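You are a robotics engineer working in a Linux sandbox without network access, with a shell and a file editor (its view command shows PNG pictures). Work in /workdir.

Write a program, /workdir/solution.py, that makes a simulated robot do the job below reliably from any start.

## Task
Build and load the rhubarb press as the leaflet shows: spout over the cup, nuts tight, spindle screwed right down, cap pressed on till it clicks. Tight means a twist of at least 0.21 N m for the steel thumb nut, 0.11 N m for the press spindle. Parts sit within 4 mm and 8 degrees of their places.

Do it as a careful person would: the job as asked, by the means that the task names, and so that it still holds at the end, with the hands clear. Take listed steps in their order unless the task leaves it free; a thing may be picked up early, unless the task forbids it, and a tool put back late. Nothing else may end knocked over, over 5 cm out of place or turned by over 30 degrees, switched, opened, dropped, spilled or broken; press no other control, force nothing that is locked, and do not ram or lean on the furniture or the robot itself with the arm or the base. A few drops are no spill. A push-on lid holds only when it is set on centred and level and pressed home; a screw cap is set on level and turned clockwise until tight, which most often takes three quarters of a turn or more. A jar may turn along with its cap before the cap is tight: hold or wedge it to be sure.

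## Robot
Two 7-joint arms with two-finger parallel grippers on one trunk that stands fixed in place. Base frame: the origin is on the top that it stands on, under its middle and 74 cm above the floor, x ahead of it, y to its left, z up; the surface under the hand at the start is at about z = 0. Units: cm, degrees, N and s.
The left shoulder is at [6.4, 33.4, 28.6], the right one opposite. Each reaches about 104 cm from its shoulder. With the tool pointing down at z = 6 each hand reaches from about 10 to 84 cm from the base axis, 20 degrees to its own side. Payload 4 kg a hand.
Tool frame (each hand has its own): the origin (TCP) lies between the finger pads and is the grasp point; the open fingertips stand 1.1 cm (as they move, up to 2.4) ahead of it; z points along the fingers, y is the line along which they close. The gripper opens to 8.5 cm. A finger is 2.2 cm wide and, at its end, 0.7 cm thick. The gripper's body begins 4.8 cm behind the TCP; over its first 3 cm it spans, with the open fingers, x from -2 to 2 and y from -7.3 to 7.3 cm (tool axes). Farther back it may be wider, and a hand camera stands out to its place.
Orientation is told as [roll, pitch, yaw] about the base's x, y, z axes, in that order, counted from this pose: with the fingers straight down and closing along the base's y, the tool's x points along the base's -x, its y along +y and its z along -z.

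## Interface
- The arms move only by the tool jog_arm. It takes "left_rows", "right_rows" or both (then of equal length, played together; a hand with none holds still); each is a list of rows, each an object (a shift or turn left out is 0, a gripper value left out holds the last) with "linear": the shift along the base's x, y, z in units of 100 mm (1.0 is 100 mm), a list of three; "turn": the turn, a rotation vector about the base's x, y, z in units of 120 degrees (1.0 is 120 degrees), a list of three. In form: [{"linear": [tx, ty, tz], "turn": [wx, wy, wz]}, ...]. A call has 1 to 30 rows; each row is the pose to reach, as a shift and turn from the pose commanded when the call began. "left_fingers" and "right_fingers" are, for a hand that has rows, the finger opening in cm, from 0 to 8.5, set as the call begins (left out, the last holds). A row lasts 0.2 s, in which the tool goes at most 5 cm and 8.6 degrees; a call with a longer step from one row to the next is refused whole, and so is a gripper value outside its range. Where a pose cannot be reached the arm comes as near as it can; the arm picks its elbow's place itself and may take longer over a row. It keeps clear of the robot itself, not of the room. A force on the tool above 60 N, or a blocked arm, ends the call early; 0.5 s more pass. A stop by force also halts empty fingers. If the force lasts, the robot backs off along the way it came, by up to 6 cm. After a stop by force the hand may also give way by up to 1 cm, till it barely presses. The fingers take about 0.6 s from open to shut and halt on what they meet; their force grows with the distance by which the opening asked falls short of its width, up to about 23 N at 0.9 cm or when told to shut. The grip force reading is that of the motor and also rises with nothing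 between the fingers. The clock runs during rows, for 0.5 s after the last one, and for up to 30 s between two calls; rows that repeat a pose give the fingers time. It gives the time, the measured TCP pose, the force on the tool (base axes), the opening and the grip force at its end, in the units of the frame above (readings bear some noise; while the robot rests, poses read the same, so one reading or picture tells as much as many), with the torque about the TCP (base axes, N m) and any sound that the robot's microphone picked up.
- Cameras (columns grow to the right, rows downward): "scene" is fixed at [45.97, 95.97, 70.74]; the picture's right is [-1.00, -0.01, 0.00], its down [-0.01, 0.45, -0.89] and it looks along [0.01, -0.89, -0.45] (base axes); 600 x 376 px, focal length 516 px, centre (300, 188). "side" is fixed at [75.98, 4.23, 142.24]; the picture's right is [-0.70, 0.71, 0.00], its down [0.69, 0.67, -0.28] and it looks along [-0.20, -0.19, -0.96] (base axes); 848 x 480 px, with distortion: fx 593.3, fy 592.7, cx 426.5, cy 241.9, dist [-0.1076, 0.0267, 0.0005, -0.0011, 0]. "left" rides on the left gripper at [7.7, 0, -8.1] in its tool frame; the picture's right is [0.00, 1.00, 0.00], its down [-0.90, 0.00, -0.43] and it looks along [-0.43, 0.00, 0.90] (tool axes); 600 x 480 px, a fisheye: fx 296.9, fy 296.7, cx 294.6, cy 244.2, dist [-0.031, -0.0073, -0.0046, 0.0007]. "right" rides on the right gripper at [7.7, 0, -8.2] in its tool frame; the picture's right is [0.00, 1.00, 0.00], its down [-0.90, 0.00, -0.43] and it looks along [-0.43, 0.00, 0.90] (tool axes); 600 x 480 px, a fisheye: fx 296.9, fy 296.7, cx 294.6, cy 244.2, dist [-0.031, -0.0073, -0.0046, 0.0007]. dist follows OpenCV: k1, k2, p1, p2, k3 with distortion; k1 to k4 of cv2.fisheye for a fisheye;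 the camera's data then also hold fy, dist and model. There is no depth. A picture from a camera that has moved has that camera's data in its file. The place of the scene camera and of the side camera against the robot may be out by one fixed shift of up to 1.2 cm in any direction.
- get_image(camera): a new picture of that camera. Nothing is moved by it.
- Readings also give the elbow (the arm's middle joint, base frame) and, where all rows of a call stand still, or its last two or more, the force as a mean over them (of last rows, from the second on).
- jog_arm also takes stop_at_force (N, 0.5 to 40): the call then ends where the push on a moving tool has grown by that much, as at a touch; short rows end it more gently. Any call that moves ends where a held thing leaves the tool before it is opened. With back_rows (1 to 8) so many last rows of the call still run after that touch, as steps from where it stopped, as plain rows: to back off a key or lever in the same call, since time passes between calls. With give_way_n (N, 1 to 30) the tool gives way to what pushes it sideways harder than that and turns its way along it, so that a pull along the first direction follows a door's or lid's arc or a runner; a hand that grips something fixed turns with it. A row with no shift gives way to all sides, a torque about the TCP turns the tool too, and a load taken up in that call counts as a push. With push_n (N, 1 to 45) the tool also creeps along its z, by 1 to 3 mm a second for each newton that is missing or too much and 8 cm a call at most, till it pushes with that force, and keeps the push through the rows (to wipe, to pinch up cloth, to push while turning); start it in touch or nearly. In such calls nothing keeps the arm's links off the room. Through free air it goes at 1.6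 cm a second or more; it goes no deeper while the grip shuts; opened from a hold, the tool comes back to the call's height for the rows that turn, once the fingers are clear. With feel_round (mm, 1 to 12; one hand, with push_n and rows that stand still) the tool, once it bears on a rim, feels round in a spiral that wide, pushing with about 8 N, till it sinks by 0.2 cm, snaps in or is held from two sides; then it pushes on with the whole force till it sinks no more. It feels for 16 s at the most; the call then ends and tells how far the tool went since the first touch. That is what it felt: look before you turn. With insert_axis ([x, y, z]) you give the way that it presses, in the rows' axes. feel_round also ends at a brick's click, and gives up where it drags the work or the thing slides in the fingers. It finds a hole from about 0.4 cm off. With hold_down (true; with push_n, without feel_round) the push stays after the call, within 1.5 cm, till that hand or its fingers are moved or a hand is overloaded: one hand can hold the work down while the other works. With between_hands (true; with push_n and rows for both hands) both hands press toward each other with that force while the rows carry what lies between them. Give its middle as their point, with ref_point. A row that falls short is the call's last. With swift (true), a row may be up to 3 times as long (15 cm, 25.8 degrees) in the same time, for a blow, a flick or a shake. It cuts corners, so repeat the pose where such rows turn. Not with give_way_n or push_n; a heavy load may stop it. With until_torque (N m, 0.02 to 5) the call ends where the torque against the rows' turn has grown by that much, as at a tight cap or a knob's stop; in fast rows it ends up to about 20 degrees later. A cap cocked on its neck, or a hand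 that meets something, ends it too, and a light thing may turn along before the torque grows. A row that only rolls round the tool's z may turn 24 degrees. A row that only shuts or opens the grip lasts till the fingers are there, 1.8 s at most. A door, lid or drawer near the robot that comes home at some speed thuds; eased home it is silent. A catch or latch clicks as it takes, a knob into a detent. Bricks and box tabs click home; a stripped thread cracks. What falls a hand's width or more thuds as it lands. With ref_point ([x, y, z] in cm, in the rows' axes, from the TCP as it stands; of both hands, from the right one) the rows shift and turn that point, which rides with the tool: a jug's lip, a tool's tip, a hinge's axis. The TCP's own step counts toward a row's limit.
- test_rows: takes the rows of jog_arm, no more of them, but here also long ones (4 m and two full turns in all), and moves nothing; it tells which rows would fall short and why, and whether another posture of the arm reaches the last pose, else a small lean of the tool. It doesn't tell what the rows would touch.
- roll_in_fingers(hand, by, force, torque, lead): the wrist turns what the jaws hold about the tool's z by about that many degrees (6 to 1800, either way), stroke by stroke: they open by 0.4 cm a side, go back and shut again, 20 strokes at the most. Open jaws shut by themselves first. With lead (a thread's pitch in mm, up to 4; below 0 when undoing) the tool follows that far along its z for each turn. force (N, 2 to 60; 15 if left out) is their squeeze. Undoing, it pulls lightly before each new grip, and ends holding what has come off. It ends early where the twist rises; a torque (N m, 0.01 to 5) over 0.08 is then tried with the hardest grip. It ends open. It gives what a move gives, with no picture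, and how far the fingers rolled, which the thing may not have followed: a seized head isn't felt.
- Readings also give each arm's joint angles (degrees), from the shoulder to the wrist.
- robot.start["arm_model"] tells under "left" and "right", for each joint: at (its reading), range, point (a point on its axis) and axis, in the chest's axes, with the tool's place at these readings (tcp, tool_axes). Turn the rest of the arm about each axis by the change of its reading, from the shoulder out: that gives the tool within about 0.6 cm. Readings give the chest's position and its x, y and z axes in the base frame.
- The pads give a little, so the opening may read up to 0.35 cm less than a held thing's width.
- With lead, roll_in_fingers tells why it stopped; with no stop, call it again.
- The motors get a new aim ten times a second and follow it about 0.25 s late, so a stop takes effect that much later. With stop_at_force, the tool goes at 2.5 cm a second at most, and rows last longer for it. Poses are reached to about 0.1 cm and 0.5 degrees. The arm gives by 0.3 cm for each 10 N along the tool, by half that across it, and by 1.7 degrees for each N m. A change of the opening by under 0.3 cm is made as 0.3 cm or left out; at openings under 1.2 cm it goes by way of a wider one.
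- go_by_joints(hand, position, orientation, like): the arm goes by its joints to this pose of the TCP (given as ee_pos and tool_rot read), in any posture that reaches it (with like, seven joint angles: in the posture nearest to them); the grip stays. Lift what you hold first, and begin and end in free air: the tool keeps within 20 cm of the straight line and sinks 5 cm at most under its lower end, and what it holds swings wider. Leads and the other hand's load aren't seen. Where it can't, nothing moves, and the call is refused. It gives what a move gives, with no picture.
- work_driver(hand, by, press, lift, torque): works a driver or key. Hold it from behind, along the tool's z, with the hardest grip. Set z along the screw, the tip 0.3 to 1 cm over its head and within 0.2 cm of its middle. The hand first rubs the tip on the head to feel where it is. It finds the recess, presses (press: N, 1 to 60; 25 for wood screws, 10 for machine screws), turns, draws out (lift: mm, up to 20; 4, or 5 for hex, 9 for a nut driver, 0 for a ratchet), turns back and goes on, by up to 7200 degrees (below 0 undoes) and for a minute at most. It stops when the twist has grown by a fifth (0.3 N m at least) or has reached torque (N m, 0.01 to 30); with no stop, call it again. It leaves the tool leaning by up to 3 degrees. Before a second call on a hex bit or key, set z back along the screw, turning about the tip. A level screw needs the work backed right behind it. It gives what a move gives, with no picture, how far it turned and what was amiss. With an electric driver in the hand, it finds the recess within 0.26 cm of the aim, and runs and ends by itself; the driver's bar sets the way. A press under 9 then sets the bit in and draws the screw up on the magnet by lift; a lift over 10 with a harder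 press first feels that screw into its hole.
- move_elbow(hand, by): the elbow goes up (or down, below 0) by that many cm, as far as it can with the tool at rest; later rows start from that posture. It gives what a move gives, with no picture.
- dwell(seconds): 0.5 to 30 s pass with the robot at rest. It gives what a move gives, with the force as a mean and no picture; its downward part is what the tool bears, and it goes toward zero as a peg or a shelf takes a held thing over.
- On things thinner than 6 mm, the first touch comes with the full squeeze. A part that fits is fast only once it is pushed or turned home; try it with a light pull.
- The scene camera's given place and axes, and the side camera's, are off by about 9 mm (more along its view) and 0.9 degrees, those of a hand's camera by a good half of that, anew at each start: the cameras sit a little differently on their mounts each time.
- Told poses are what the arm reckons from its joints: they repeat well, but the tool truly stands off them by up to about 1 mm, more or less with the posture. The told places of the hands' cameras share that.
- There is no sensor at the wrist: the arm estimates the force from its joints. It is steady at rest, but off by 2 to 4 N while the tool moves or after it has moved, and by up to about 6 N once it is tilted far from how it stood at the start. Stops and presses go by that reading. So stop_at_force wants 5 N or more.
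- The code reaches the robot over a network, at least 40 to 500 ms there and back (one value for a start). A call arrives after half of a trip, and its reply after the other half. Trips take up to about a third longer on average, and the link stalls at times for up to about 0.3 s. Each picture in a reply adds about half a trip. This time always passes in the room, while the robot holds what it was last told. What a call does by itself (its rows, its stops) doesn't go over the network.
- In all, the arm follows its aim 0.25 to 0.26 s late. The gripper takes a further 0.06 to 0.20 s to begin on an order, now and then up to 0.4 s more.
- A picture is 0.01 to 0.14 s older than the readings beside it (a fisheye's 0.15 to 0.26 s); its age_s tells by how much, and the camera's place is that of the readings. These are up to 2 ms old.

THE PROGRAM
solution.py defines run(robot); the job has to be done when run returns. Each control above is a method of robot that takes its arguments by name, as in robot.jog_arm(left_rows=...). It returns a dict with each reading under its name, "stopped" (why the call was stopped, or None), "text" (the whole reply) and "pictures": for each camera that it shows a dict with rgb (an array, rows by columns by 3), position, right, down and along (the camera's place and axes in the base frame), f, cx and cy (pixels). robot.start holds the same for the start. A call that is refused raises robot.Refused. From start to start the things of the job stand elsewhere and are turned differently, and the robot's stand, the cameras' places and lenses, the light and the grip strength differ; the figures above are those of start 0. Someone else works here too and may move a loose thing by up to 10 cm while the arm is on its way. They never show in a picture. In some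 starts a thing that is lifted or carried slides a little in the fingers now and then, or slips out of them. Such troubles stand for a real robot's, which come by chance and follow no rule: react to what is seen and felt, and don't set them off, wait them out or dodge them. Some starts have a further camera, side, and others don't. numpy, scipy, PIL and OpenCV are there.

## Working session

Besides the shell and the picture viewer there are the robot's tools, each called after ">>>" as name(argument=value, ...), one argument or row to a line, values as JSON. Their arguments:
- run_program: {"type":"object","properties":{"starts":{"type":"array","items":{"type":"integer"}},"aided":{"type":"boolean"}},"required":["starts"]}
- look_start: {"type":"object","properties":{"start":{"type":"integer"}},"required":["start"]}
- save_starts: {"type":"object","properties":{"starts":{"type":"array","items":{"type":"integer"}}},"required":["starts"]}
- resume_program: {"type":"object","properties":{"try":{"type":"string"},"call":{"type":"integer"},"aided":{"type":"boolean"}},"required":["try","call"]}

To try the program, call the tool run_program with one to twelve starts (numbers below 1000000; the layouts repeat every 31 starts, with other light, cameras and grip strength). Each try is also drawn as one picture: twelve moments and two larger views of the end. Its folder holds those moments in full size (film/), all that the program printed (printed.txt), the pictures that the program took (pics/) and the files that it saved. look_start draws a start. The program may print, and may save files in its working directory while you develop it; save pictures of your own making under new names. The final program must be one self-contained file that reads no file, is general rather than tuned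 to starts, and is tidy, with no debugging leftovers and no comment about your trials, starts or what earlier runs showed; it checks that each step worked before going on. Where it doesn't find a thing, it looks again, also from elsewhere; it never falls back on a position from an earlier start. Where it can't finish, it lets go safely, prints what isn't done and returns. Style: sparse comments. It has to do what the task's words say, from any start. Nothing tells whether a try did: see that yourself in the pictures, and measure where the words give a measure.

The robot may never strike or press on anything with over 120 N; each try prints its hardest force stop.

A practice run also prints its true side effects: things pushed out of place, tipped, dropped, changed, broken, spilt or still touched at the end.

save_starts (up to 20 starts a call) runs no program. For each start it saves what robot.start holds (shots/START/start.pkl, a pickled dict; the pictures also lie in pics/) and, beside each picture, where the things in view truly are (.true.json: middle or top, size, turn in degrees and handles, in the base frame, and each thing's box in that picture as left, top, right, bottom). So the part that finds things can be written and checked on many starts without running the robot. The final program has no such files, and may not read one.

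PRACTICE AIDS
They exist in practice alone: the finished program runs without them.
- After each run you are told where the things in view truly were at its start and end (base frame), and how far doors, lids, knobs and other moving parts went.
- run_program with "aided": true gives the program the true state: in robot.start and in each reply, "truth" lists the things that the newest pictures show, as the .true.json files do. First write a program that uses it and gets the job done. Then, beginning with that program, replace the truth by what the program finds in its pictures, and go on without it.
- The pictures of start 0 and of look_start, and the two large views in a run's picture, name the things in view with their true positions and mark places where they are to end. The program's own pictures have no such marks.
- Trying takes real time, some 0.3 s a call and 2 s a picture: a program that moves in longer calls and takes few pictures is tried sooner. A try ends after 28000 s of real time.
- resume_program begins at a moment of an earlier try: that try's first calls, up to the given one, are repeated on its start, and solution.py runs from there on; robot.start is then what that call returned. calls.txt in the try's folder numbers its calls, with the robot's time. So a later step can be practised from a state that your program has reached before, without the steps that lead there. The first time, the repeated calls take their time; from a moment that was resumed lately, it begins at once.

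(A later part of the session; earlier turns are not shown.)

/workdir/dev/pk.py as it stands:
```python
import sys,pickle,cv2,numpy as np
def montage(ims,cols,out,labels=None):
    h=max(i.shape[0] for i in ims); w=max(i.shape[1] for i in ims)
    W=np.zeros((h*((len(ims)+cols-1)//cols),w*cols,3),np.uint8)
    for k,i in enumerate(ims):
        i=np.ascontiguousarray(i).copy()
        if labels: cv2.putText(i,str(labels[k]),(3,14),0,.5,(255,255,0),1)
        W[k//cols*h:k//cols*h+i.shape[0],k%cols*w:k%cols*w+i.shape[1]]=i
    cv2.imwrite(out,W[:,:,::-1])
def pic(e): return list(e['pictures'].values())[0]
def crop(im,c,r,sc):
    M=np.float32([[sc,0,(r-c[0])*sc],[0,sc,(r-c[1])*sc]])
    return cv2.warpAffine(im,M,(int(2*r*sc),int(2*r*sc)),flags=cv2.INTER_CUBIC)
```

```bash
cd /workdir; cat src/k_move.py
```

```text
# ---------------------------------------------------------------- taking and setting down

class Place:
    """Where a thing is to rest, on the base or on the bench, and how it is to be brought there.

    It is carried in at rise and aimed from near, let go from drop, and gripped with a pitch of
    plumb at the most; the wrist is to have room to roll. It goes on or into its host, keyed to
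    it or not, and the way in is sought in so many rings."""

    def __init__(self, rest, turns, on_base=True, drop=0.0, rise=HOVER, near=1.5, plumb=90, roll=0, host=None, keyed=False, rings=1):
        self.rest, self.turns, self.on_base = rest, turns, on_base
        self.drop, self.rise, self.near, self.plumb, self.roll = drop, rise, near, plumb, roll
        self.host, self.keyed, self.rings = host, keyed, rings

    def poses(self, world):
        """Poses to let go at."""
        pose = raised(world.poses["base"] @ self.rest if self.on_base else self.rest, self.drop)
        return np.array([frame(pose[:3, 3], rot("z", turn) @ pose[:3, :3]) for turn in self.turns])


def tumbled(name, pose):
    """Whether a thing has to be set upright before it is fitted."""
    return name != "spindle" and lean_of(pose) > 30


class Mover(Scout):
    """Picks things up and brings them to their places."""

    def __init__(self, robot):
        super().__init__(robot)
        self.setbacks, self.random = 0, np.random.default_rng(0)

    def varied(self, cost):
        """Costs, the more shuffled the more often a step has gone wrong."""
        return cost + 12 * max(self.setbacks - 1, 0) * self.random.random(cost.shape)

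    def rate(self, hand, name, hold, poses, place):
        """Grips for a thing, and for each of its poses and each grip a posture and the cost of going on to a place."""
        if tumbled(name, poses[0]) or tumbled(name, place.rest):
            choice = righting_grips(hold, lean_of(poses[0]), lean_of(place.rest))
        else:
            choice = lying_grips(hold) if on_its_side(poses[0]) else standing_grips(kind_of(name), hold, place.plumb)
        grips, prices = map(np.array, zip(*choice))
        q, cost = rate_grips(hand, name, poses, grips, HOVER, (hold.width, hold.wide))
        if np.isfinite(cost).any():
            cost += rate_grips(hand, name, place.poses(self.world), grips, place.rise, (hold.width, hold.parting))[1].min(0)
        return grips, q, cost + prices

    def rate_places(self, place):
        """For each way in which the load may lie at a place, a posture over it and its cost."""
        hand = self.hand
        rated = rate_grips(hand, hand.load, place.poses(self.world), inv(hand.seat)[None], place.rise, (hand.hold.width, hand.hold.parting), 0.35)
        return [v[:, 0] for v in rated]

    def plan(self, name, hold, place):
        """The best way to take a thing that lets it be set at a place, as (cost, posture, its pose, grip), or None."""
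        hand, pose = self.hand, self.world.poses[name]
        poses = turned(pose, [0] if on_its_side(pose) else hold.turns)
        grips, q, cost = self.rate(hand, name, hold, poses, place)
        cost = self.varied(cost + 0.08 * np.abs(q - hand.joints).max(2))
        best = zip(*np.unravel_index(np.argsort(cost, axis=None), cost.shape))
        return next(hand.reachable([(cost[i, j], q[i, j], poses[i], grips[j]) for i, j in best if np.isfinite(cost[i, j])], hold.wide), None)

    def take(self, name, hold, way, chances=0):
        """Grips a thing and lifts it, for so many tries at fitting it."""
        world, hand = self.world, self.hand
        _, q, world.poses[name], grip = way
        hand.fingers(hold.wide)
        if not hand.travel(q, raised(world.poses[name] @ grip, HOVER)):
            raise Trouble(f"no way leads to the {name}")
        self.review(name, hand.look())
        tool = world.poses[name] @ grip
        hand.shift(raised(tool, HOVER))
        if hand.slide(tool, stop_at_force=9):
            raise Trouble(f"the fingers met something on the way down to the {name}")
        hand.fingers(0)
        note("gripped", name, hand.gap, hand.force)
        if not hold.width - min(0.6 * hold.width, 0.4) < hand.gap < hold.width + 0.6:
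            hand.fingers(hold.wide)
            raise Trouble(f"the fingers got no proper hold of the {name}")
        hand.load, hand.hold, hand.held, hand.chances = name, hold, hand.gap, chances
        hand.seat = inv(hand.pose) @ world.poses.pop(name)
        self.see_load(hand.look(), resting=True)
        hand.slide(raised(hand.aim, HOVER))

    def review(self, name, view):
        """Makes sure that a thing, and those around it, still stand where they were."""
        world = self.world
        before = dict(world.poses)
        around = [other for other, pose in before.items() if other not in (name, "leaflet", *world.built) and apart(pose, view.tool) < 16]
        doubtful = [] if self.check(name, [view]) else [name]
        doubtful += [other for other in around if self.check(other, [view]) is False]
        aim = self.hand.aim
        for other in doubtful:
            self.search(other, before[other][:3, 3], [view])
        moved = [other for other in doubtful if apart(world.poses[other], before[other]) > 0.8]
        self.doubts.update(other for other in doubtful if other not in moved)
        if moved or name in doubtful or self.hand.aim is not aim:
            raise Trouble("not where they were: " + ", ".join(doubtful))

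    def see_load(self, view, resting=False):
        """Whether the held thing is seen, and so how it sits in the fingers; once lifted, it may have slid down in them."""
        hand, seat = self.hand, self.hand.seat
        eye, hidden = inv(view.pose) @ view.tool, functools.partial(self.world.hidden, skip=[hand.load])
        fall = frame(UP * (tip_lead(view.gap) - 0.7), rot("y", math.degrees(math.atan2(-view.tool[2, 0], -view.tool[2, 2]))))

        def fit(spread, guess=None):
            sight = Sight(view, SHAPES[kind_of(hand.load)], lambda x: eye @ fall @ twist(x) @ inv(fall) @ seat, hidden)
            return Fit([sight], spread, (5, 3, 2, 1.5), guess)

        def likeliest(spread, across, down, pivots):
            fits = [fit(spread, [x, 0, z, 0, pivot, 0]) for x in across for z in down for pivot in pivots]
            return max(fits, key=lambda f: f.support - 0.04 * np.linalg.norm(f.x[:3]) - 0.2 * abs(f.x[4]))

        if resting:
            best = likeliest([0.2, 0.1, 0.03, 0.003, 0.003, 0.02 * (len(LOOKS[kind_of(hand.load)][0]) > 1)], (0, -0.15, 0.15, -0.3, 0.3), [0], [0])
            note("seat", hand.load, best.support, best.x, dev=(view, best))
        else:
            best = likeliest([0.02, 0.05, 0.3, 0.004, 0.005, 0.004], [0], (0, -0.25, 0.25, 0.5, 0.75, 1), [0])
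            free = likeliest([0.3, 0.05, 0.3, 0.01, 0.05, 0.01], (0, -0.3, 0.3), (best.x[2],), (0, -0.12, 0.12, -0.27, 0.27))
            note("load", hand.load, best.support, best.x[2], free.support, free.support > 1.3 * best.support and free.x, dev=(view, best))
            best = free if free.support > 1.3 * best.support else best
        if best.support > 0.25:
            hand.seat = fall @ twist(best.x) @ inv(fall) @ seat
        return best.support > 0.25

    def see_base(self, view):
        """Pose of the base as this very posture of the arm reckons it."""
        world = self.world
        pose = world.poses["base"]
        sight = Sight(view, SHAPES["base"], lambda x: inv(view.pose) @ pose @ twist(x), functools.partial(world.hidden, skip=["base"]))
        fit = Fit([sight], [0.5, 0.5, 0.03, 0.0005, 0.0005, 0.05], (8, 5, 3, 2, 1.5))
        note("anchor", fit.support, sight.share, fit.x, dev=(view, fit))
        if sight.share < 0.12:
            return pose
        if fit.support < 0.4:
            self.astray["base"] = pose
            raise Trouble("the base is not where it was")
        seen = pose @ twist(fit.x)
        world.put("base", flat(*seen[:2, 3], 0, yaw_of(seen)))
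        return seen

    def bring(self, place):
        """Holds the load just over its place; gives the pose that it is to be let go at."""
        world, hand, name = self.world, self.hand, self.hand.load
        poses, grip = place.poses(world), inv(hand.seat)
        q, cost = self.rate_places(place)
        cost = self.varied(cost + 0.08 * np.abs(q - hand.joints).max(1) + hand.arm.cramped(q, place.roll))
        i = next((i for i in np.argsort(cost)[:8] if np.isfinite(cost[i]) and hand.travel(q[i], raised(poses[i] @ grip, place.rise))), None)
        if i is None:
            raise Trouble(f"no way leads to the {name}'s place")
        if not place.on_base:
            self.see_load(hand.look())
            return poses[i]
        relative = inv(world.poses["base"]) @ poses[i]

        def sighted():
            view = hand.look()
            if not self.see_load(view):
                raise Trouble(f"the {name} is not seen in the fingers")
            return view

        pose = self.see_base(sighted()) @ relative
        over = raised(pose @ inv(hand.seat), place.near)
        hand.shift(raised(over, hand.aim[2, 3] - over[2, 3]))
        if over[2, 3] < hand.aim[2, 3] - 4 and hand.slide(raised(over, 3)) or hand.slide(over, stop_at_force=10):
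            raise Trouble(f"the {name} met something on its way down")
        sighted()
        hand.shift(raised(pose @ inv(hand.seat), place.near))
        return pose

    def height(self, pose):
        return (self.hand.pose @ self.hand.seat)[2, 3] - pose[2, 3]

    def lower(self, pose):
        """Lowers the load till it bears on something; tells how high over the pose it then is."""
        hand, above = self.hand, self.height(pose)
        if above <= 0.8 or not hand.slide(raised(hand.aim, 0.6 - above), 0.25, stop_at_force=8):
            hand.slide(raised(hand.aim, -min(above, 0.6) - 0.45), 0.1, stop_at_force=5)
        note("lowered", self.height(pose), hand.force)
        return self.height(pose)

    def settle(self, pose, place):
        """Brings the load home from just over its place; where it stands up, taps round about."""
        hand, over = self.hand, self.hand.aim
        for offset in np.vstack([ring(0.2 * k, 0, max(6 * k, 1)) for k in range(place.rings + 1)]):
            if offset.any():
                hand.slide(raised(hand.aim, over[2, 3] - hand.aim[2, 3]), 0.5)
                hand.shift(shifted(over, offset))
            if self.lower(pose) < 0.4:
                return
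            hand.press(8)
            for wiggle in (6, -12) if place.keyed else ():
                if self.height(pose) > 0.4:
                    hand.turn_about(pose[:3, 3], wiggle, 5)
            if self.lower(pose) < 0.4:
                return
        raise Trouble(f"the {hand.load} stands {self.height(pose):.1f} cm too high")

    def release(self, pose, rise=HOVER):
        """Lets the load go, to rest at a pose, and draws back."""
        hand, name = self.hand, self.hand.load
        hand.load = None
        hand.fingers(hand.hold.parting)
        self.world.poses[name] = pose
        hand.slide(raised(hand.aim, rise))

    def set_down(self, place):
        hand = self.hand
        pose = self.bring(place)
        if place.drop:  # the fingers don't fit into the basket: they stop just over its rim
            tips = apply(hand.aim, finger_shape(round(hand.gap, 2)).cloud)[:, 2].min()
            if hand.slide(raised(hand.aim, RIM_Z + 0.25 - tips), 0.25, stop_at_force=6):
                raise Trouble(f"the {hand.load} met the basket")
        elif place.on_base:
            self.settle(pose, place)
            if hand.load == "spindle" and not (self.see_load(hand.look()) and lean_of(hand.pose @ hand.seat) < 12):
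                raise Trouble("the spindle has turned in the fingers")
        else:
            self.lower(pose)
        self.release(raised(pose, -place.drop))

    def stages(self, name, place=None):
        """Free places on the bench, from which the main hand can take a thing on to a place if one is given.

        A fallen thing is to lie there one tilt nearer to upright."""
        world, kind = self.world, kind_of(name)
        at = self.hand.pose @ self.hand.seat if self.hand.load else world.poses[name]
        if self.hand.load:
            tilt = min(TILTS.get(kind, [0]), key=lambda tilt: abs(tilt - lean_of(at)))
        else:
            tilt = max((tilt for tilt in TILTS.get(kind, ()) if tilt < lean_of(at) - 30), default=0)
            tilt = max(tilt, lean_of(at) - 100)
        rest, reach = LYING if kind == "spindle" else resting(kind, tilt) if tilt else np.eye(4), SHAPES[kind].reach
        spots = world.free[:, :3]
        room = np.minimum(world.free[:, 3], world.clearance(spots[:, None] + 0.7 * UP, np.zeros(1), sunk=99, most=16))
        cost = 4 * np.maximum(reach + 5 - room, 0) + 0.05 * distances(spots, [at[:3, 3]])[:, 0] + 0.5 * np.maximum(25 - spots[:, 0], 0)
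        for hand in (self.main, self.hand):
            cost += np.maximum(np.abs(distances(spots, [hand.arm.shoulder])[:, 0] - 48) - 12, 0)
        cost = np.where(room < reach + 1, np.inf, self.varied(4 * cost))
        for _ in range(6):
            if np.isfinite(cost.min(initial=np.inf)):
                spot = spots[cost.argmin()]
                cost[distances(spots, [spot])[:, 0] < 8] = np.inf
                stage = Place(flat(*spot) @ rest, ROUND, on_base=False)
                if place is not None and not tumbled(name, rest):
                    onward = self.rate(self.main, name, HOLDS[kind], stage.poses(world), place)[2].min(1)
                    stage.turns = np.array(ROUND)[onward < min(onward.min() + 20, 200)]
                if len(stage.turns):
                    yield stage

    def put_aside(self, onward=None):
        """Sets the load down on a free place of the bench."""
        name = self.hand.load
        for stage in self.stages(name, onward):
            if np.isfinite(self.rate_places(stage)[1]).any():
                return self.set_down(stage)
        raise Trouble(f"there is no room to put the {name} down")

    def restage(self, hand, name, onward=None):
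        """Whether a hand could move a thing to a free place of the bench."""
        world = self.world
        self.use(hand)
        if not hand.calibrated and not self.calibrate(self.look_round(world.poses["base"][:3, 3], 3)):
            raise Trouble(f"the {hand.side} camera does not see the base")
        holds = [HOLDS[kind_of(name)], *(SPARE_HOLDS if name == "spindle" and on_its_side(world.poses[name]) else ())]
        for stage in self.stages(name, onward):
            hold, way = min(((hold, self.plan(name, hold, stage)) for hold in holds), key=lambda pair: pair[1][0] if pair[1] else np.inf)
            if way:
                note("stage", hand.side, name, hold.height, stage.rest[:2, 3], way[0], lean_of(way[2] @ way[3] @ frame(axes=DOWN)))
                self.take(name, hold, way)
                self.set_down(stage)
                return True
        return False

    def fetch(self, name, place):
        """Gets a thing into the main hand so that it can go to its place, by way of the bench if need be."""
        world, hold = self.world, HOLDS[kind_of(name)]
        if self.hand.load is not None:
            self.put_aside(place if self.hand.load == name else None)
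        hands = sorted(self.hands, key=lambda hand: hand is not self.main)
        for _ in range(5):
            self.use(self.main)
            way = None if tumbled(name, world.poses[name]) else self.plan(name, hold, place)
            note("ways", name, way and (round(way[0]), round(lean_of(way[2] @ way[3] @ frame(axes=DOWN)))))
            if way:
                return self.take(name, hold, way, 2)
            loose = [other for other in world.poses if kind_of(other) in HOLDS and other not in (name, *world.built)]
            gaps = {other: distances(footprint(name, world.poses[name])[:, 0], apply(world.poses[other], SHAPES[kind_of(other)].cloud)).min() for other in loose}
            moves = [(name, place)] + [(other, None) for other in sorted(loose, key=gaps.get) if gaps[other] < 8]
            if not any(self.restage(hand, *move) for move in moves for hand in hands):
                break
        raise Trouble(f"no hand can get hold of the {name}")
```

```bash
cd /workdir; cat src/l_job.py; cat dev/z_dev.py dev/full.py
```

```text
# ---------------------------------------------------------------- the press

def on_base(x, y, z, turns=ROUND, top=20.5, **options):
    return Place(flat(x, y, z), turns, rise=max(top - z - options.get("drop", 0), 4), **options)


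# In the leaflet's order; nuts, spindle and cap are placed where their threads or snap begin.
PLACES = {
    "cup": on_base(0, CUP_Y, 1.0),
    "strainer": on_base(0, CUP_Y, 2.8, near=2.4, host="cup"),
    "pan": on_base(0, 0, BED_Z, [0], near=2.0),
    "basket": on_base(0, 0, FLOOR_Z, HOLDS["basket"].turns, near=3.0),
    "bag1": on_base(0, 0, FLOOR_Z, QUARTERS, drop=6.0),
    "disc": on_base(0, 0, FLOOR_Z + 1.8, drop=4.3),
    "bag2": on_base(0, 0, FLOOR_Z + 2.7, QUARTERS, drop=3.3),
    "plate": on_base(0, 0, FLOOR_Z + 4.5, near=2.2, host="basket"),
    "beam": on_base(0, 0, SHOULDER_Z, [0, 180], near=3.3, plumb=32),
    "nut1": on_base(POST_X, 0, STUD_Z, near=1.0, plumb=0, roll=110),
    "nut2": on_base(-POST_X, 0, STUD_Z, near=1.0, plumb=0, roll=110),
    "spindle": on_base(0, 0, BEAM_Z - 3.1, top=21.5, near=4.0, host="beam", rings=2),
    "handle": on_base(0, 0, BEAM_Z + 1.4, QUARTERS, top=24.5, near=3.0, plumb=20, roll=30, host="beam", keyed=True),
    "cap": on_base(0, 0, BEAM_Z + 2.85, top=24.5, near=1.6, plumb=20, host="beam"),
}

# How far a part screws down, its lead in mm, and the twist to give it.
THREADS = {"nut": (0.75, 1.25, 0.3), "spindle": (1.0, 1.75, 0.18)}

TRIES = 12


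class Job(Mover):
    """The steps of the leaflet."""

    def come_down(self, name, height, gap, roll=0):
        """Hovers upright over a built part; gives the tool pose that has the fingertips at a height over its foot."""
        world, hand = self.world, self.hand
        pose, rise = world.poses[name], max(24.5 - world.poses[name][2, 3] - height, 5)
        tools = np.array([tool_frame(pose[:3, 3] + UP * (height + tip_lead(gap)), yaw) for yaw in ROUND])
        balls = hand_balls(gap)
        room = np.min([world.clearance(carry(tools, balls[:, :3]) + UP * dz, balls[:, 3], [name]) for dz in range(0, 12, 2)], 0)
        hand.fingers(gap)
        i = hand.visit([raised(tool, rise) for tool in tools], np.where(room > 0.05, 30 * np.maximum(1 - room, 0), np.inf), roll)
        if i is None:
            raise Trouble(f"the hand does not get over the {name}")
        relative = inv(world.poses["base"]) @ tools[i]
        tool = self.see_base(hand.look()) @ relative
        hand.shift(raised(tool, rise))
        return tool

    def inspect(self, name):
        """Whether a look from above finds a part on the press; notes where it lies."""
        hand, pose = self.hand, self.world.poses[name]
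        ways = [(tool_frame((0, 0, 0), yaw, pitch), z) for yaw in ROUND for pitch in (0, 15) for z in (33, 37)]
        tools = [shifted(T, np.r_[pose[:2, 3], z] - (T @ hand.camera @ hand.mount)[:3, 3]) for T, z in ways]
        if hand.visit(tools, np.array([z for _, z in ways])) is None:
            raise Trouble(f"no view of the {name} is to be had")
        return self.seen_from_above(name, hand.look())

    def seen_from_above(self, name, view):
        self.see_base(view)
        world, kind, pose = self.world, kind_of(name), self.world.poses[name]
        starts = [shifted(pose, (*d, 0)) for d in ((0, 0), (0.6, 0), (-0.6, 0), (0, 0.6), (0, -0.6))]
        seen, fit = max((fit_resting(world, name, start, [view], (5, 3, 2, 1.5)) for start in starts), key=lambda f: f[1].support)
        tone, patch = LOOKS[kind][1][0]
        share = 1 if kind == "spindle" else tone_share(world, [view], name, apply(seen, patch), tone)
        note("inspect", name, fit.support, share, (inv(world.poses["base"]) @ seen)[:2, 3], wrap(yaw_of(seen) - yaw_of(pose)), dev=(view, fit))
        if fit.support < 0.3 or share < 0.15:
            return False
        world.poses[name] = seen
        return True

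    def place_of(self, name):
        """A part's place, given how the parts before it have come to lie."""
        place, back = copy.copy(PLACES[name]), inv(self.world.poses["base"])
        if place.host:
            place.rest = flat(*(back @ self.world.poses[place.host])[:2, 3], place.rest[2, 3])
        if place.keyed:
            place.turns = yaw_of(back @ self.world.poses["spindle"]) + np.array(QUARTERS)
        return place

    def misfit(self, name):
        """The shift and the turn that would put a part right."""
        pose, goals = self.world.poses[name], self.place_of(name).poses(self.world)
        turn = min((wrap(yaw_of(goal) - yaw_of(pose)) for goal in goals), key=abs)
        return (self.world.poses["base"] @ PLACES[name].rest - pose)[:3, 3] * [1, 1, 0], turn if len(goals) <= 4 else 0.0

    def fits(self, name):
        shift, turn = self.misfit(name)
        return np.linalg.norm(shift) < 0.27 and abs(turn) < 5

    def nudge(self, name):
        """Drags what lies in the basket to its middle with the shut fingertips."""
        world, hand = self.world, self.hand
        (shift, turn), pose = self.misfit(name), world.poses[name]
        tool = self.come_down(name, SHAPES[kind_of(name)].cloud[:, 2].max(), 0.0, 30)
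        if hand.slide(raised(tool, 0.5), stop_at_force=10):
            raise Trouble(f"the fingers met something on the way down to the {name}")
        hand.slide(raised(tool, -0.4), 0.1, stop_at_force=5)
        hand.slide(frame(hand.aim[:3, 3] + shift, rot("z", turn) @ hand.aim[:3, :3]), 0.1, push_n=6, insert_axis=[0, 0, -1])
        hand.slide(raised(hand.aim, RIM_Z + 9 - hand.aim[2, 3]))
        world.poses[name] = frame(pose[:3, 3] + shift, rot("z", turn) @ pose[:3, :3])

    def start_nut(self, place):
        """Turns the held nut onto its stud till a light pull no longer lifts it."""
        hand, name = self.hand, self.hand.load
        pose = self.bring(place)
        if abs(self.lower(pose)) > 0.3:
            raise Trouble(f"the {name} does not meet its stud")
        hand.turn_about(pose[:3, 3], -80, 4)
        resting = hand.aim
        if not hand.slide(raised(resting, 0.8), 0.1, stop_at_force=7):
            raise Trouble(f"the thread of the {name} has not caught")
        hand.slide(resting, 0.1)
        self.release(raised(pose, -0.05), 5)

    def screw(self, name):
        """Screws a part down till it is tight, and a second try turns it no farther."""
        world, hand, kind = self.world, self.hand, kind_of(name)
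        travel, lead, torque = THREADS[kind]
        home = PLACES[name].rest[2, 3] - travel
        tool = self.come_down(name, HOLDS[kind].lowest + 0.1, HOLDS[kind].parting, 110)
        if hand.slide(tool, stop_at_force=9):
            raise Trouble(f"the fingers met something on the way down to the {name}")
        for _ in range(10):
            stopped = hand.order("roll_in_fingers", hand=hand.side, by=720, lead=lead, torque=torque) or ""
            hand.aim, rolled = hand.pose, hand.reply["fingers rolled"]
            if "nothing" in stopped:
                raise Trouble(f"the fingers find no {name} to turn")
            sunk = min(rolled / 3600 * lead, world.poses[name][2, 3] - home)
            world.poses[name], tool = raised(world.poses[name], -sunk), raised(tool, -sunk)
            note("rolled", rolled, stopped, world.poses[name][2, 3] - home, hand.pose[2, 3] - tool[2, 3], hand.joints[6])
            hand.slide(frame(tool[:3, 3], hand.aim[:3, :3]))
            if "torque asked" in stopped and rolled < 45:
                break
        else:
            raise Trouble(f"the {name} does not get tight")
        hand.slide(raised(hand.aim, HOVER))
        if self.measure(name)[2, 3] > home + 0.25:
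            raise Trouble(f"the {name} is not right down")

    def measure(self, name):
        """The pose of a part on top of the press, from close views that slant in from three sides."""
        hand, views, yaws = self.hand, [], []
        top = apply(self.world.poses[name], UP * SHAPES[kind_of(name)].cloud[:, 2].max()) - UP
        hand.fingers(8.5)
        for _ in range(3):
            ways = [(yaw, pitch, far) for yaw in ROUND for pitch in (-10, 0) for far in (15, 18) if all(abs(wrap(yaw - y)) >= 60 for y in yaws)]
            i = hand.visit([hand.looking(top, *way) for way in ways], np.array([pitch + 4 * far for _, pitch, far in ways]))
            if i is not None:
                yaws.append(ways[i][0])
                views.append(hand.look())
        if len(views) < 2:
            raise Trouble(f"no close views of the {name} are to be had")
        return self.seen_close(name, views)

    def seen_close(self, name, views):
        world, fits = self.world, []
        pose, shape = world.poses[name], SHAPES["square" if name == "spindle" else kind_of(name)]
        for dz, turn in itertools.product((-0.4, 0, 0.4, 0.8), range(0, 90, 15) if name == "spindle" else [0]):
            start = pose @ flat(0, 0, dz, turn)
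            sights = [Sight(view, shape, lambda x, view=view, i=i, start=start: inv(view.pose) @ shifted(start @ twist(x), x[6 + 3 * i:9 + 3 * i]),
                            functools.partial(world.hidden, skip=[name])) for i, view in enumerate(views)]
            fit = Fit(sights, [0.2, 0.2, 0.5, 0, 0, 0.15 * (name in ("spindle", "handle"))] + [0.04] * 3 * len(views), (6, 4, 3, 2, 1.5))
            fits.append((fit.support, start @ twist(fit.x), fit))
        support, seen, fit = max(fits, key=lambda f: f[0])
        note("measure", name, support, (inv(world.poses["base"]) @ seen)[:3, 3], yaw_of(inv(world.poses["base"]) @ seen), dev=(views[0], fit))
        if support < 0.3:
            self.give_up_for_lost(name)
        world.poses[name] = seen
        return seen

    def press_cap(self, place):
        """Sets the held cap on the pin and pushes till it clicks."""
        hand = self.hand
        pose = self.bring(place)
        hand.sounds = ""
        self.settle(pose, place)
        for force in (16, 22, 32):
            hand.press(force)
            if "snap" in hand.sounds or "click" in hand.sounds:
                return self.release(raised(pose, -0.15), 5)
        raise Trouble("the cap does not click")

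    def put_on(self, name):
        hand, place = self.hand, self.place_of(name)
        if hand.load is None and name not in self.world.poses:
            self.search(name, self.world.poses["base"][:3, 3])
        if hand.load is None or hand.chances <= 0:
            self.fetch(name, place)
        {"nut": self.start_nut, "cap": self.press_cap}.get(kind_of(name), self.set_down)(place)
        self.world.built.append(name)

    def give_up_for_lost(self, name):
        self.world.built.remove(name)
        self.astray[name] = self.world.poses.pop(name)
        raise Trouble(f"the {name} is not on the press")

    def finish(self, name):
        """Does what is left to do for a part that is on the press, and checks it."""
        world, kind = self.world, kind_of(name)
        if kind in THREADS:
            return self.screw(name)
        if kind in ("handle", "cap"):
            if self.measure(name)[2, 3] > PLACES[name].rest[2, 3] + 0.25 or not self.fits(name):
                world.built.remove(name)
                raise Trouble(f"the {name} does not sit right")
            return
        for nudges_left in range(3, -1, -1):
            if not self.inspect(name):
                self.give_up_for_lost(name)
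            if self.fits(name):
                return
            if not PLACES[name].drop:
                world.built.remove(name)
                raise Trouble(f"the {name} does not sit right")
            if nudges_left:
                self.nudge(name)
        print(f"the {name} lies a little off the basket's middle")

    def back_off(self):
        """Gets the hand clear after some trouble; shutting fingers may have caught an edge of what they lost."""
        hand = self.hand
        if hand.holding():
            hand.chances -= 1
        elif hand.load is not None:
            self.astray[hand.load], hand.load = hand.pose @ hand.seat, None
            hand.fingers(hand.gap + 0.8)
        if hand.aim[2, 3] < 27:
            hand.slide(raised(hand.aim, 4), 0.5, stop_at_force=12)

    def recover(self):
        """Looks for whatever has gone astray."""
        world = self.world
        self.back_off()
        for name, pose in sorted(self.astray.items(), key=lambda item: item[0] != "base"):
            if name != "base" and apart(pose, self.place_of(name).poses(world)[0]) < 5:
                world.poses[name] = raised(self.place_of(name).poses(world)[0], -PLACES[name].drop)
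                if self.inspect(name):
                    world.built.append(name)
                else:
                    del world.poses[name]
            if name not in world.built:
                self.search(name, pose[:3, 3])
            del self.astray[name]

    def fit(self, name):
        """One step of the leaflet, tried anew where it goes wrong."""
        for self.setbacks in range(TRIES):
            try:
                if self.setbacks:
                    self.recover()
                if name not in self.world.built:
                    self.put_on(name)
                elif kind_of(name) in THREADS:
                    self.measure(name)
                return self.finish(name)
            except (Trouble, self.robot.Refused) as trouble:
                print(f"{name}: {trouble}")
                note("TROUBLE", name, trouble)
        raise Trouble(f"the {name} could not be fitted")

    def withdraw(self):
        """Puts down whatever is still held and takes the hand away."""
        hand = self.hand
        self.back_off()
        if hand.holding():
            self.put_aside()
        hand.load = None
        hand.park()


def run(robot):
    job, left = Job(robot), list(PLACES)
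    try:
        job.survey()
        while left:
            job.fit(left[0])
            left.pop(0)
    except (Trouble, robot.Refused) as trouble:
        print(trouble)
    try:
        job.withdraw()
    except (Trouble, robot.Refused) as trouble:
        print(trouble)
    print("not done: " + ", ".join(left) if left else "the press is built and loaded")
import pickle, traceback, time, sys, os
np.set_printoptions(precision=2, suppress=True, linewidth=200)
DEV = dict(calls=0, n=0, job=None, log=[], truth={}, t0=time.time())
RESUME = REDO = None
KIND={'press base':'base','juice cup':'cup','juice strainer':'strainer','juice pan':'pan','press basket':'basket','rhubarb pulp bag':'bag','drain disc':'disc','press plate':'plate','press beam':'beam','press handle':'handle','steel thumb nut':'nut','press spindle':'spindle','spindle cap':'cap'}
def fmt(a):
    if isinstance(a,(float,np.floating)): return f'{a:.2f}'
    if isinstance(a,np.ndarray) and a.ndim==0: return fmt(a.item())
    if isinstance(a,np.ndarray) and a.shape==(6,): return str(np.r_[a[:3],np.degrees(a[3:])])
    return str(a)
def note(*a, dev=None):
    tag=''
    if dev is not None:
        view,fit=dev; s=fit.sights[0]; DEV['n']+=1; tag=f"#{DEV['n']}"
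        im=(255*(view.rgb/255)**.7).astype(np.uint8); im=cv2.resize(im,None,fx=2,fy=2,interpolation=cv2.INTER_CUBIC)
        for s in fit.sights:
          if s.view is view and len(s.points):
            for q,m,k in zip(s.pixels(fit.x)*2+.5,s.misses(fit.x),s.contrast):
                cv2.circle(im,(int(round(q[0])),int(round(q[1]))),1,(0,255,255) if abs(m)<.7 and k>.02 else (255,255,0) if k>.02 else (255,0,255),-1)
        cv2.imwrite(f"fit{DEV['n']:03d}.jpg",im[:,:,::-1])
    with open('log.txt','a') as f: print(f"[{DEV['calls']}|p{len(DEV['log'])}]{tag}",*map(fmt,a),file=f)
def state(job):
    w=job.world
    d=dict(world={k:v for k,v in w.__dict__.items() if k not in('fixtures','parked')},parked={k:[s.pose for s in v.solids] for k,v in w.parked.items()},
      hands=[{k:v for k,v in h.__dict__.items() if k not in('robot','world','arm','reply','hold')} for h in job.hands],hand=job.hand.side,
      job={k:v for k,v in job.__dict__.items() if k not in('robot','world','hands','hand','main')},main=job.main.side)
    return copy.deepcopy(d)
def restore(job,d):
    job.world.__dict__.update(d['world']); job.__dict__.update(d['job'])
    job.world.parked={k:Shape([Solid(p,(6,6,6),0.0) for p in v]) for k,v in d['parked'].items()}
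    for h,v in zip(job.hands,d['hands']): h.__dict__.update(v); h.arm.low[1]=-40
    job.main=[h for h in job.hands if h.side==d.get('main',d['hand'])][0]
    job.hand=[h for h in job.hands if h.side==d['hand']][0]
def mark(tag):
    note('MARK',tag,round(time.time()-DEV['t0']),'s')
    d=state(DEV['job']); d['reply']=dict(DEV['job'].hand.reply); d['reply'].pop('pictures',None)
    if d['world']['gaps'] is not None: d['world']['gaps']=np.float16(d['world']['gaps'])
    pickle.dump(d,open(f"state{DEV['calls']}.pkl",'wb'))
class Proxy:
    def __init__(s,robot): s.robot=robot; s.start=robot.start; s.Refused=robot.Refused
    def __getattr__(s,name):
        def call(**k):
            DEV['calls']+=1
            r=getattr(s.robot,name)(**k)
            if name=='get_image':
                j=DEV['job']; h=j.hand
                if 'truth' in r: DEV['truth']=r['truth']
                DEV['log'].append(dict(pic={a:b for a,b in r['pictures'][k['camera']].items()},tool=h.pose,gap=h.gap,mount=h.mount,load=h.load,seat=h.seat,poses=dict(j.world.poses),built=list(j.world.built),truth=r.get('truth'),call=DEV['calls']))
            elif r.get('stopped') or name in('roll_in_fingers',) or 'push_n' in k or any(w in r['text'].lower() for w in('sound','heard','click','thud')):
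                note(name,'->',' | '.join(l for l in r['text'].split('\n') if not l.startswith(('left_','right_','chest','clock','left j','right j'))).replace('; the commanded pose now lies on the row\'s line, as far along as the tool got','').replace('the force on the tool changed by as much as was asked','force'))
            return r
        return call
def begin(robot,resume=None):
    p=Proxy(robot)
    if resume:
        run_,call=resume
        d=pickle.load(open(f'/workdir/runs/{run_}/state{call}.pkl','rb')); d['world']['gaps']=np.float32(d['world']['gaps'])
        p.start=pickle.load(open(f'/workdir/runs/{run_}/start.pkl','rb')); DEV['calls']=call
    pickle.dump(p.start,open('start.pkl','wb')); DEV['t0']=time.time()
    job=DEV['job']=Job(p)
    if resume: restore(job,d); job.hand.reply.update(d['reply'])
    return job
def guarded(f):
    def run(robot):
        try: f(robot)
        except Exception as e:
            tb=traceback.extract_tb(sys.exc_info()[2]); msg=f'EXC {e!r} '+' < '.join(f'{t.name}:{t.lineno}' for t in tb[::-1][:6]); print(msg); note(msg)
        pickle.dump(DEV['log'],open('views.pkl','wb'))
    return run

def truth(job,*kinds):
    job.hand.look(); B=inv(job.world.poses['base'])
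    note('TRUTH',*[f"{KIND.get(t['name'])}{apply(B,t['centre'])} y{wrap(t['yaw']-yaw_of(inv(B))):.0f} t{t['tilt']}" for t in DEV['truth'] if KIND.get(t['name']) in kinds])
@guarded
def run(robot):
    job=begin(robot,RESUME); left=[n for n in PLACES if n not in job.world.built or n==REDO]
    try:
        if not RESUME: job.survey(); mark('survey')
        while left:
            job.fit(left[0]); mark(left.pop(0))
    except (Trouble, robot.Refused) as t: print(t); note('GAVE UP',t)
    job.withdraw()
    print("not done: " + ", ".join(left) if left else "the press is built and loaded")
```

```bash
cd /workdir; cat dev/sub.py dev/lib.py dev/tum2.py dev/dry.py dev/dryall.sh dev/log.sh; ls runs | tail -30
```

```text
import glob
def sub(f,a,b):
    f=glob.glob(f'/workdir/src/{f}_*.py')[0] if len(f)==1 else f
    s=open(f).read(); assert a in s,(f,a); open(f,'w').write(s.replace(a,b,1))
def subr(f,a,z,b):
    "replace from marker a up to (not including) marker z"
    f=glob.glob(f'/workdir/src/{f}_*.py')[0] if len(f)==1 else f
    s=open(f).read(); i=s.index(a); j=len(s) if z is None else s.index(z,i+1); open(f,'w').write(s[:i]+b+s[j:])
import sys,pickle,time,glob,json
sys.path.insert(0,'/workdir/dev')
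from pk import *
for _f in sorted(glob.glob('/workdir/src/[a-x]_*.py')): exec(compile(open(_f).read(),_f,'exec'))
np.set_printoptions(precision=2,suppress=True,linewidth=170)

KIND={'press base':'base','juice cup':'cup','juice strainer':'strainer','juice pan':'pan','press basket':'basket','rhubarb pulp bag':'bag','drain disc':'disc','press plate':'plate','press beam':'beam','press handle':'handle','steel thumb nut':'nut','press spindle':'spindle','spindle cap':'cap','rhubarb press leaflet':'leaflet'}
def true_poses(things):
    out={}
    for t in things:
        k=KIND.get(t['name'])
        if k is None: continue
        c=np.array(t['centre']); R=rot('z',t['yaw'])
        if k=='base': T=frame(c+R@[0,3.5,-9.2],R)
        elif k=='pan': T=frame(c+R@[0,1.35,-1.1],R)
        elif k=='leaflet': T=frame(c+R@[0,-9.65,-13.3],R)
        elif k=='spindle':
            T=frame(c,R); T=T@flat(0,0,-3.85) if t['tilt']<20 else T
        else: T=frame(c-[0,0,t['size'][2]/2],R)
        if k in('bag','nut'): k+='2' if k+'1' in out else '1'
        out[k]=T
    return out
def start_truth(s):
    th={}
    for f in sorted(glob.glob(f'/workdir/shots/{s%31}/pics/*.true.json')):
        for t in json.load(open(f))['things']: th[(t['name'],tuple(t['centre']))]=t
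    return list(th.values())
def draw_fit(fit,size=400,maxn=8,out=None,pad=10):
    ims=[]
    for s in fit.sights[:maxn]:
        if len(s.points)<3: continue
        px=s.pixels(fit.x); c=(px.min(0)+px.max(0))/2; rr=(px.max(0)-px.min(0)).max()/2+pad; sc=size/2/rr
        im=crop((255*(s.view.rgb/255)**.7).astype(np.uint8),c,rr,sc); im=cv2.resize(im,(size,size))
        for q,m,k in zip((px-c+rr)*sc,s.misses(fit.x),s.contrast):
            cv2.circle(im,(int(round(q[0])),int(round(q[1]))),1,(0,255,255) if abs(m)<.7 and k>.02 else (255,255,0) if k>.02 else (255,0,255),-1)
        ims.append(im)
    if out: montage(ims,min(len(ims),1600//size),out)
    return ims
def survey(s,run=None):
    f=sorted(glob.glob(f'/workdir/runs/*_start{s}/survey.pkl'))[-1]
    L=pickle.load(open(f,'rb'))
    return [View(e['pic'],tool=e['tool'],gap=round(e['gap'],2)) for e in L],L
def gam(rgb): return (255*np.clip(rgb/255,0,1)**.7).astype(np.uint8)
def vec(T): return np.r_[T[:3,3],Rotation.from_matrix(T[:3,:3]).as_rotvec(degrees=True)]
def calibrated(s):
    V,L=survey(s); P=true_poses(start_truth(s)); W=World()
    st=pickle.load(open(f'/workdir/shots/{s%31}/start.pkl','rb')); side=L[0]['side']; cam=inv(reading_frame(st,side))@View(st['pictures'][side]).told
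    W.poses['base']=Chart(W,V[:1],P['base'][:2,3],22,.4).search('base')[0][1]
    M,W.poses['base']=calibrate(W,V,cam,np.eye(4))
    for v in V: v.pose=v.told@M
    return V,W,P
def note(*a): print(*a)
class FakeRobot:
    def __init__(s,k): s.start=pickle.load(open(f'/workdir/shots/{k%31}/start.pkl','rb'))
def run_views(run):
    L=pickle.load(open(f'/workdir/runs/{run}/views.pkl','rb'))
    return [View(e['pic'],e['mount'],e['tool'],round(e['gap'],2),{e['load']:e['tool']@e['seat']} if e['load'] else {}) for e in L],L
def world_of(e):
    W=World(); W.poses=dict(e['poses']); W.built=list(e['built']); return W
def zoom(v,p,r,size=400):
    c=v.project(p); rr=r*v.f[0]/np.linalg.norm(p-v.pose[:3,3]); return cv2.resize(crop(gam(v.rgb),c,rr,size/2/rr),(size,size)),(lambda P:(v.project(P)-c+rr)*size/2/rr)
def job_at(run,call):
    import types
    g=globals(); keep=g['note']; exec(open('/workdir/dev/z_dev.py').read(),g); g['note']=lambda *a,**k:print(*map(fmt,a))
    d=pickle.load(open(f'/workdir/runs/{run}/state{call}.pkl','rb')); d['world']['gaps']=np.float32(d['world']['gaps'])
    r=types.SimpleNamespace(start=pickle.load(open(f'/workdir/runs/{run}/start.pkl','rb')),Refused=KeyError)
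    job=Job(r); restore(job,d); job.hand.reply.update(d['reply']); return job
def height_map(W,out='/workdir/pics/m1.png'):
    h=(W.gaps<0).sum(2)*GRAIN; im=cv2.applyColorMap(np.uint8(np.clip(h*9,0,255)),cv2.COLORMAP_VIRIDIS); im=cv2.resize(im,None,fx=4,fy=4,interpolation=0)
    px=lambda p:np.int32((p-W.corner[:2])/GRAIN*4)
    for n,T in W.poses.items(): cv2.polylines(im,[px(footprint(n,T)[:,0])],True,(255,255,255))
    for p in ((6.4,33.4),(6.4,-33.4),(0,0)): cv2.circle(im,tuple(map(int,px(np.array(p)))),25,(0,0,255))
    if getattr(W,'walls',None) is not None:
        g=np.dstack(np.meshgrid(*[np.arange(len(im))/4*GRAIN]*2))+W.corner[:2]; im[(g@W.walls[:,:2].T+W.walls[:,2]).max(-1)>0]//=2
    cv2.imwrite(out,im[::-1]); return im[::-1,:,::-1]
@guarded
def run(robot):
    RES=('038_start38',225) if abs(robot.start['clock']-583)<8 else ('038_start57',205)
    job=begin(robot,RES); left=list(PLACES); W=job.world
    for n in ('cup','strainer','nut1','cap'): W.poses[n]=flat(*apply(W.poses[n],SHAPES[kind_of(n)].middle)[:2])
    try:
        while left:
            job.fit(left[0]); mark(left.pop(0))
    except (Trouble, robot.Refused) as t: print(t); note('GAVE UP',t)
    job.withdraw()
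exec(open('/workdir/dev/lib.py').read())
import warnings; warnings.filterwarnings("ignore")
LOG=[]
def note(*a,**k):
    if a[0] in('stage','TROUBLE'): LOG.append(' '.join(str(x) for x in a))
class Kin:
    class Refused(Exception): pass
    def __init__(s,k):
        s.start=pickle.load(open(f'/workdir/shots/{k}/start.pkl','rb')); s.r={a:b for a,b in s.start.items() if a.startswith(('left_','right_'))}; s.arms={h:Arm(s.start,h) for h in('left','right')}; s.job=None; s.n=0
    def put(s,h,q,T):
        s.n+=1
        s.r[h+'_joint angles']=list(q); s.r[h+'_ee_pos']=list(T[:3,3]); s.r[h+'_tool_rot']=list(Rotation.from_matrix(T[:3,:3]@DOWN).as_euler('xyz',degrees=True))
        return dict(s.r,stopped=None,text='heard: snap')
    def go_by_joints(s,hand,position,orientation,like): return s.put(hand,like,frame(position,Rotation.from_euler('xyz',orientation,degrees=True).as_matrix()@DOWN))
    def jog_arm(s,**k):
        h='left' if 'left_rows' in k else 'right'; T0=reading_frame(s.r,h); q=np.array(s.r[h+'_joint angles'])
        for row in k[h+'_rows']:
            T=frame(T0[:3,3]+10*np.array(row.get('linear',[0,0,0])),Rotation.from_rotvec(120*np.array(row['turn']),degrees=True).as_matrix()@T0[:3,:3])
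            q2,ok=s.arms[h].refine([q],T[None],rounds=15)
            if ok[0] and s.arms[h].slack(q2[0])>-.6: q=q2[0]; last=T
            else:
                last=s.arms[h].chain(q)[0][0]
                if T[2,3]<33: LOG.append(f'jog short {s.cur} z{T[2,3]:.0f} q{np.round(q2[0])}')
                break
        if h+'_fingers' in k: s.r[h+'_finger_gap']=k[h+'_fingers'] or s.width
        return s.put(h,q,last)
    def roll_in_fingers(s,**k): s.job.world.poses[s.cur][2,3]=PLACES[s.cur].rest[2,3]-THREADS[kind_of(s.cur)][0]; return dict(s.r,stopped='torque asked',text='',**{'fingers rolled':0})
Hand.look=lambda s:types.SimpleNamespace(pose=s.pose@s.camera,tool=s.pose)
import types,os
class Dry(Job):
    def review(s,*a): pass
    def take(s,name,hold,*a): s.robot.width=hold.width; return Job.take(s,name,hold,*a)
    def see_load(s,*a,**k): return True
    def see_base(s,*a): return s.world.poses['base']
    def calibrate(s,*a): return True
    def lower(s,pose): s.hand.slide(raised(s.hand.aim,-s.height(pose))); return 0
    def start_nut(s,place): pose=s.bring(place); s.lower(pose); s.release(pose,5)
    def seen_from_above(s,name,view): return True
    def seen_close(s,name,views): return s.world.poses[name]
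def latest(k):
    for d in sorted(glob.glob('/workdir/runs/0[3-9]*_start*')+glob.glob('/workdir/runs/1*_start*'),reverse=True):
        if int(d.split('start')[1])%31==k and os.path.exists(d+'/log.txt'):
            m=[l for l in open(d+'/log.txt') if 'MARK survey' in l]
            if m: return d,int(m[0][1:].split('|')[0])
def setup(k):
    d,c=latest(k); st=pickle.load(open(f'{d}/state{c}.pkl','rb')); r=Kin(k); r.start=pickle.load(open(d+'/start.pkl','rb')); r.arms={h:Arm(r.start,h) for h in('left','right')}
    job=r.job=Dry(r); W=job.world; W.__dict__.update(st['world']); W.gaps=np.float32(W.gaps)
    p=W.poses.get('spindle')
    if p is not None and lean_of(p)>45: W.poses['spindle']=flat(*apply(p,UP*SHAPES['spindle'].middle[2])[:2],0,heading(p[:3,2]))@resting('spindle',94 if k==4 else 77.4)
    W.parked={k:Shape([Solid(p,(6,6,6),0.0) for p in v]) for k,v in st['parked'].items()}
    for h,v in zip(job.hands,st['hands']): h.__dict__.update(v); h.arm.low[1]=r.arms[h.side].low[1]=-40
    job.hand=job.main=[h for h in job.hands if h.side==st['main']][0]
    r.r={a:b for a,b in st['reply'].items() if a.startswith(('left_','right_'))}; job.hand.reply.update(r.r)
    return job,r
def dry(k):
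    LOG.clear(); t=time.time(); job,r=setup(k); W=job.world; B=W.poses['base']
    miss=[n for n in PLACES if n not in W.poses]
    globals()['TRIES']=2
    import io,contextlib
    with contextlib.redirect_stdout(io.StringIO()):
      for name in PLACES:
        r.cur=name
        if name in miss: continue
        n=len(LOG)
        try: job.fit(name)
        except Trouble: job.hand.load=None; W.poses[name]=PLACES[name].poses(W)[0]; W.built.append(name)
        LOG[n:]=[name+':'+l if l.startswith('stage') else l for l in LOG[n:]]
      try: job.withdraw()
      except Trouble as e: LOG.append(str(e))
    print(k,job.main.side[0],f'd{np.linalg.norm(job.main.arm.shoulder[:2]-B[:2,3]):.0f}',f'{time.time()-t:.0f}s',*miss,'|','; '.join(dict.fromkeys(l if 'stage' not in l else l.split()[2]+'>'+l.split()[1][0]+l.split()[3] for l in LOG)),flush=True)
if __name__=='__main__' and sys.argv[0].endswith('dry.py'):
    for k in sys.argv[1:]:
        if latest(int(k)): dry(int(k))
#!/bin/bash
cd /workdir; export OMP_NUM_THREADS=1 OPENBLAS_NUM_THREADS=1; (python3 dev/dry.py $(seq 0 2 30) > /tmp/o1 2>&1 & python3 dev/dry.py $(seq 1 2 30) > /tmp/o2 2>&1; wait)
if grep -q Traceback /tmp/o1 /tmp/o2; then tail -qn 6 /tmp/o1 /tmp/o2; else sort -n /tmp/o1 /tmp/o2 | sed 's/TROUBLE //g; s/no hand can get hold of the [a-z0-9]*/NOHOLD/g' | cut -c1-300; fi
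#!/bin/bash
# log.sh run [exclude-regex] [from-line]
grep -v -E "${2:-check|anchor|jog_arm -> $}" /workdir/runs/$1/log.txt | sed -E 's/ +/ /g; s/-0\.( |\])/0\1/g; s/([ \[-])0\.([0-9])/\1.\2/g; s/ 0\. / 0 /g;s/ 0\. / 0 /g; s/stopped in row/row/; s/ \((right|left) hand\)//' | tail -n +${3:-1} | cut -c1-${4:-160}
033_start38
033_start48
033_start49
033_start50
033_start51
033_start52
034_start38
034_start53
034_start54
034_start56
034_start57
034_start58
035_start35
035_start57
035_start58
035_start59
035_start60
035_start61
036_start57
036_start60
037_start60
038_start38
038_start57
039_start57
040_start57
041_start57
042_start57
043_start57
044_start57
045_start57
```

```bash
cd /workdir; cat dev/tr.py dev/m.py; dev/log.sh 039_start57 'anchor|jog_arm -> $|seat |load ' | sed -n 1,200p | cut -c1-150 | tail -75
```

```text
# tr.py run name from to : truth of a thing in pictures, and a montage
exec(open('/workdir/dev/lib.py').read())
run,name,a,b=sys.argv[1],sys.argv[2],int(sys.argv[3]),int(sys.argv[4]); V,L=run_views(run); last=None
for i in range(a-1,min(b,len(L))):
    s=[(t['centre'],t['tilt']) for t in L[i]['truth'] or () if KIND.get(t['name'])==name]
    if s!=last: print(i+1,s)
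    last=s
if len(sys.argv)>5: montage([gam(V[int(i)-1].rgb) for i in sys.argv[5:]],3,'/workdir/pics/m1.png',sys.argv[5:])
import sys,cv2
sys.path.insert(0,'/workdir/dev')
from pk import *
# m.py run cols box(x0,y0,x1,y1 or -) scale n...
run,cols,box,sc=sys.argv[1],int(sys.argv[2]),sys.argv[3],float(sys.argv[4]); ims=[]
for n in sys.argv[5:]:
    im=cv2.imread(f'/workdir/runs/{run}/fit{int(n):03d}.jpg')[:,:,::-1]
    if box!='-': x0,y0,x1,y1=map(int,box.split(',')); im=im[y0:y1,x0:x1]
    ims.append(cv2.resize(im,None,fx=sc,fy=sc,interpolation=cv2.INTER_AREA))
montage(ims,cols,'/workdir/pics/m1.png',sys.argv[5:])
[363|p39]#30 inspect basket .79 .97 [-.1 .09] .04
[363|p39] MARK basket 145 s
[363|p39] ways bag1 (4, 0)
[366|p40] check bag1 .44 [ .04 -.17]
[366|p40] check disc .86 [-.08 .03]
[366|p40] check plate .57 [-.12 -.02]
[369|p40] gripped bag1 5.36 [1.4 .7 1.3]
[385|p44]#36 inspect bag1 .59 .39 [-.06 -.06] -2.34
[385|p44] MARK bag1 159 s
[385|p44] ways disc (23, 10)
[388|p45] check disc .78 [ .22 -.16]
[388|p45] check plate .69 [ .08 -.09]
[388|p45] check bag2 .61 [ .03 -.18]
[391|p45] gripped disc 5.76 [.1 3. 1. ]
[407|p49]#42 inspect disc .71 .59 [ .07 -.06] .00
[407|p49] MARK disc 172 s
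[407|p49] ways bag2 (5, 0)
[410|p50] check bag2 .70 [-.1 .19]
[410|p50] check plate .70 [-.06 0 ]
[413|p50] gripped bag2 5.40 [.6 .6 3.3]
[429|p54]#48 inspect bag2 .39 .78 [ .06 -.03] -1.81
[429|p54] MARK bag2 185 s
[429|p54] ways plate (1, 0)
[432|p55] check plate .64 [.05 .06]
[435|p55] gripped plate 2.76 [.5 .9 3. ]
[448|p58] jog_arm -> row 11: force
[448|p58] lowered -.05 [ 1.3 -.2 2.5]
[452|p59]#54 inspect plate .51 .96 [-.1 .07] .00
[452|p59] MARK plate 204 s
[452|p59] ways beam (5, 0)
[455|p60] check beam .74 [.07 .17]
[458|p60] gripped beam 3.40 [ .7 -.4 1.4]
[469|p63] jog_arm -> row 10: force
[469|p63] lowered -.02 [-.1 .2 .1]
[473|p64]#60 inspect beam .76 .75 [ .01 0 ] -.18
[473|p64] MARK beam 223 s
[473|p64] ways nut1 (3, 0)
[478|p65] check nut1 .30 [-.17 .1 ]
[478|p65] check holder .86 [-.02 .01]
[478|p65] check spindle .49 [ .1 -.02]
[478|p65] search nut1 1 [.17 .04]
[484|p68]#61 rests nut1 .50 {0: 19, 90: -4, 180: 59} 19 [ 45.6 -20.15 1.6 ]
[484|p68] TROUBLE nut1 not where they were: nut1
[485|p68] ways nut1 None
[485|p68] stage right nut1 1.05 [ 53.8 -17.19] 45.34 40.00
[488|p69] check nut1 .52 [ .08 -.05]
[488|p69] check holder .70 [.04 .01]
[488|p69] check spindle .49 [ .11 -.13]
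[491|p69] gripped nut1 2.96 [-1.7 -2.3 2.4]
[497|p71] jog_arm -> row 9: force
[497|p71] lowered .13 [2.4 4.2 1.9]
[499|p71] ways nut1 None
[504|p72] calibrated 1 [ .2 .13 .35 -.5 .2 .18] [ 51.82 -38.47 0 ]
[504|p72] TROUBLE nut1 no hand can get hold of the nut1
[507|p72] ways nut1 None
[509|p72] TROUBLE nut1 no hand can get hold of the nut1
[511|p72] ways nut1 None
[513|p72] TROUBLE nut1 no hand can get hold of the nut1
[515|p72] ways nut1 None
[517|p72] TROUBLE nut1 no hand can get hold of the nut1
[519|p72] ways nut1 None
[521|p72] TROUBLE nut1 no hand can get hold of the nut1
[523|p72] ways nut1 None
[525|p72] TROUBLE nut1 no hand can get hold of the nut1
[527|p72] ways nut1 None
[529|p72] TROUBLE nut1 no hand can get hold of the nut1
[531|p72] ways nut1 None
[533|p72] TROUBLE nut1 no hand can get hold of the nut1
[535|p72] ways nut1 None
[537|p72] TROUBLE nut1 no hand can get hold of the nut1
[539|p72] ways nut1 None
[541|p72] TROUBLE nut1 no hand can get hold of the nut1
[543|p72] ways nut1 None
[545|p72] TROUBLE nut1 no hand can get hold of the nut1
[545|p72] GAVE UP the nut1 could not be fitted
```

```bash
cd /workdir; python3 dev/tr.py 039_start57 spindle 1 72 60 61 62 63 64 65; python3 dev/tr.py 039_start57 beam 55 64
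```

```text
1 [([44.0, -8.7, 1.4], 77)]
62 [([44.1, -8.9, 1.4], 77)]
55 [([31.7, 1.9, 0.9], 0)]
62 [([51.6, -38.2, 21.4], 0)]
63 [([51.6, -38.2, 20.0], 0)]
64 [([51.6, -38.2, 16.7], 0)]
```

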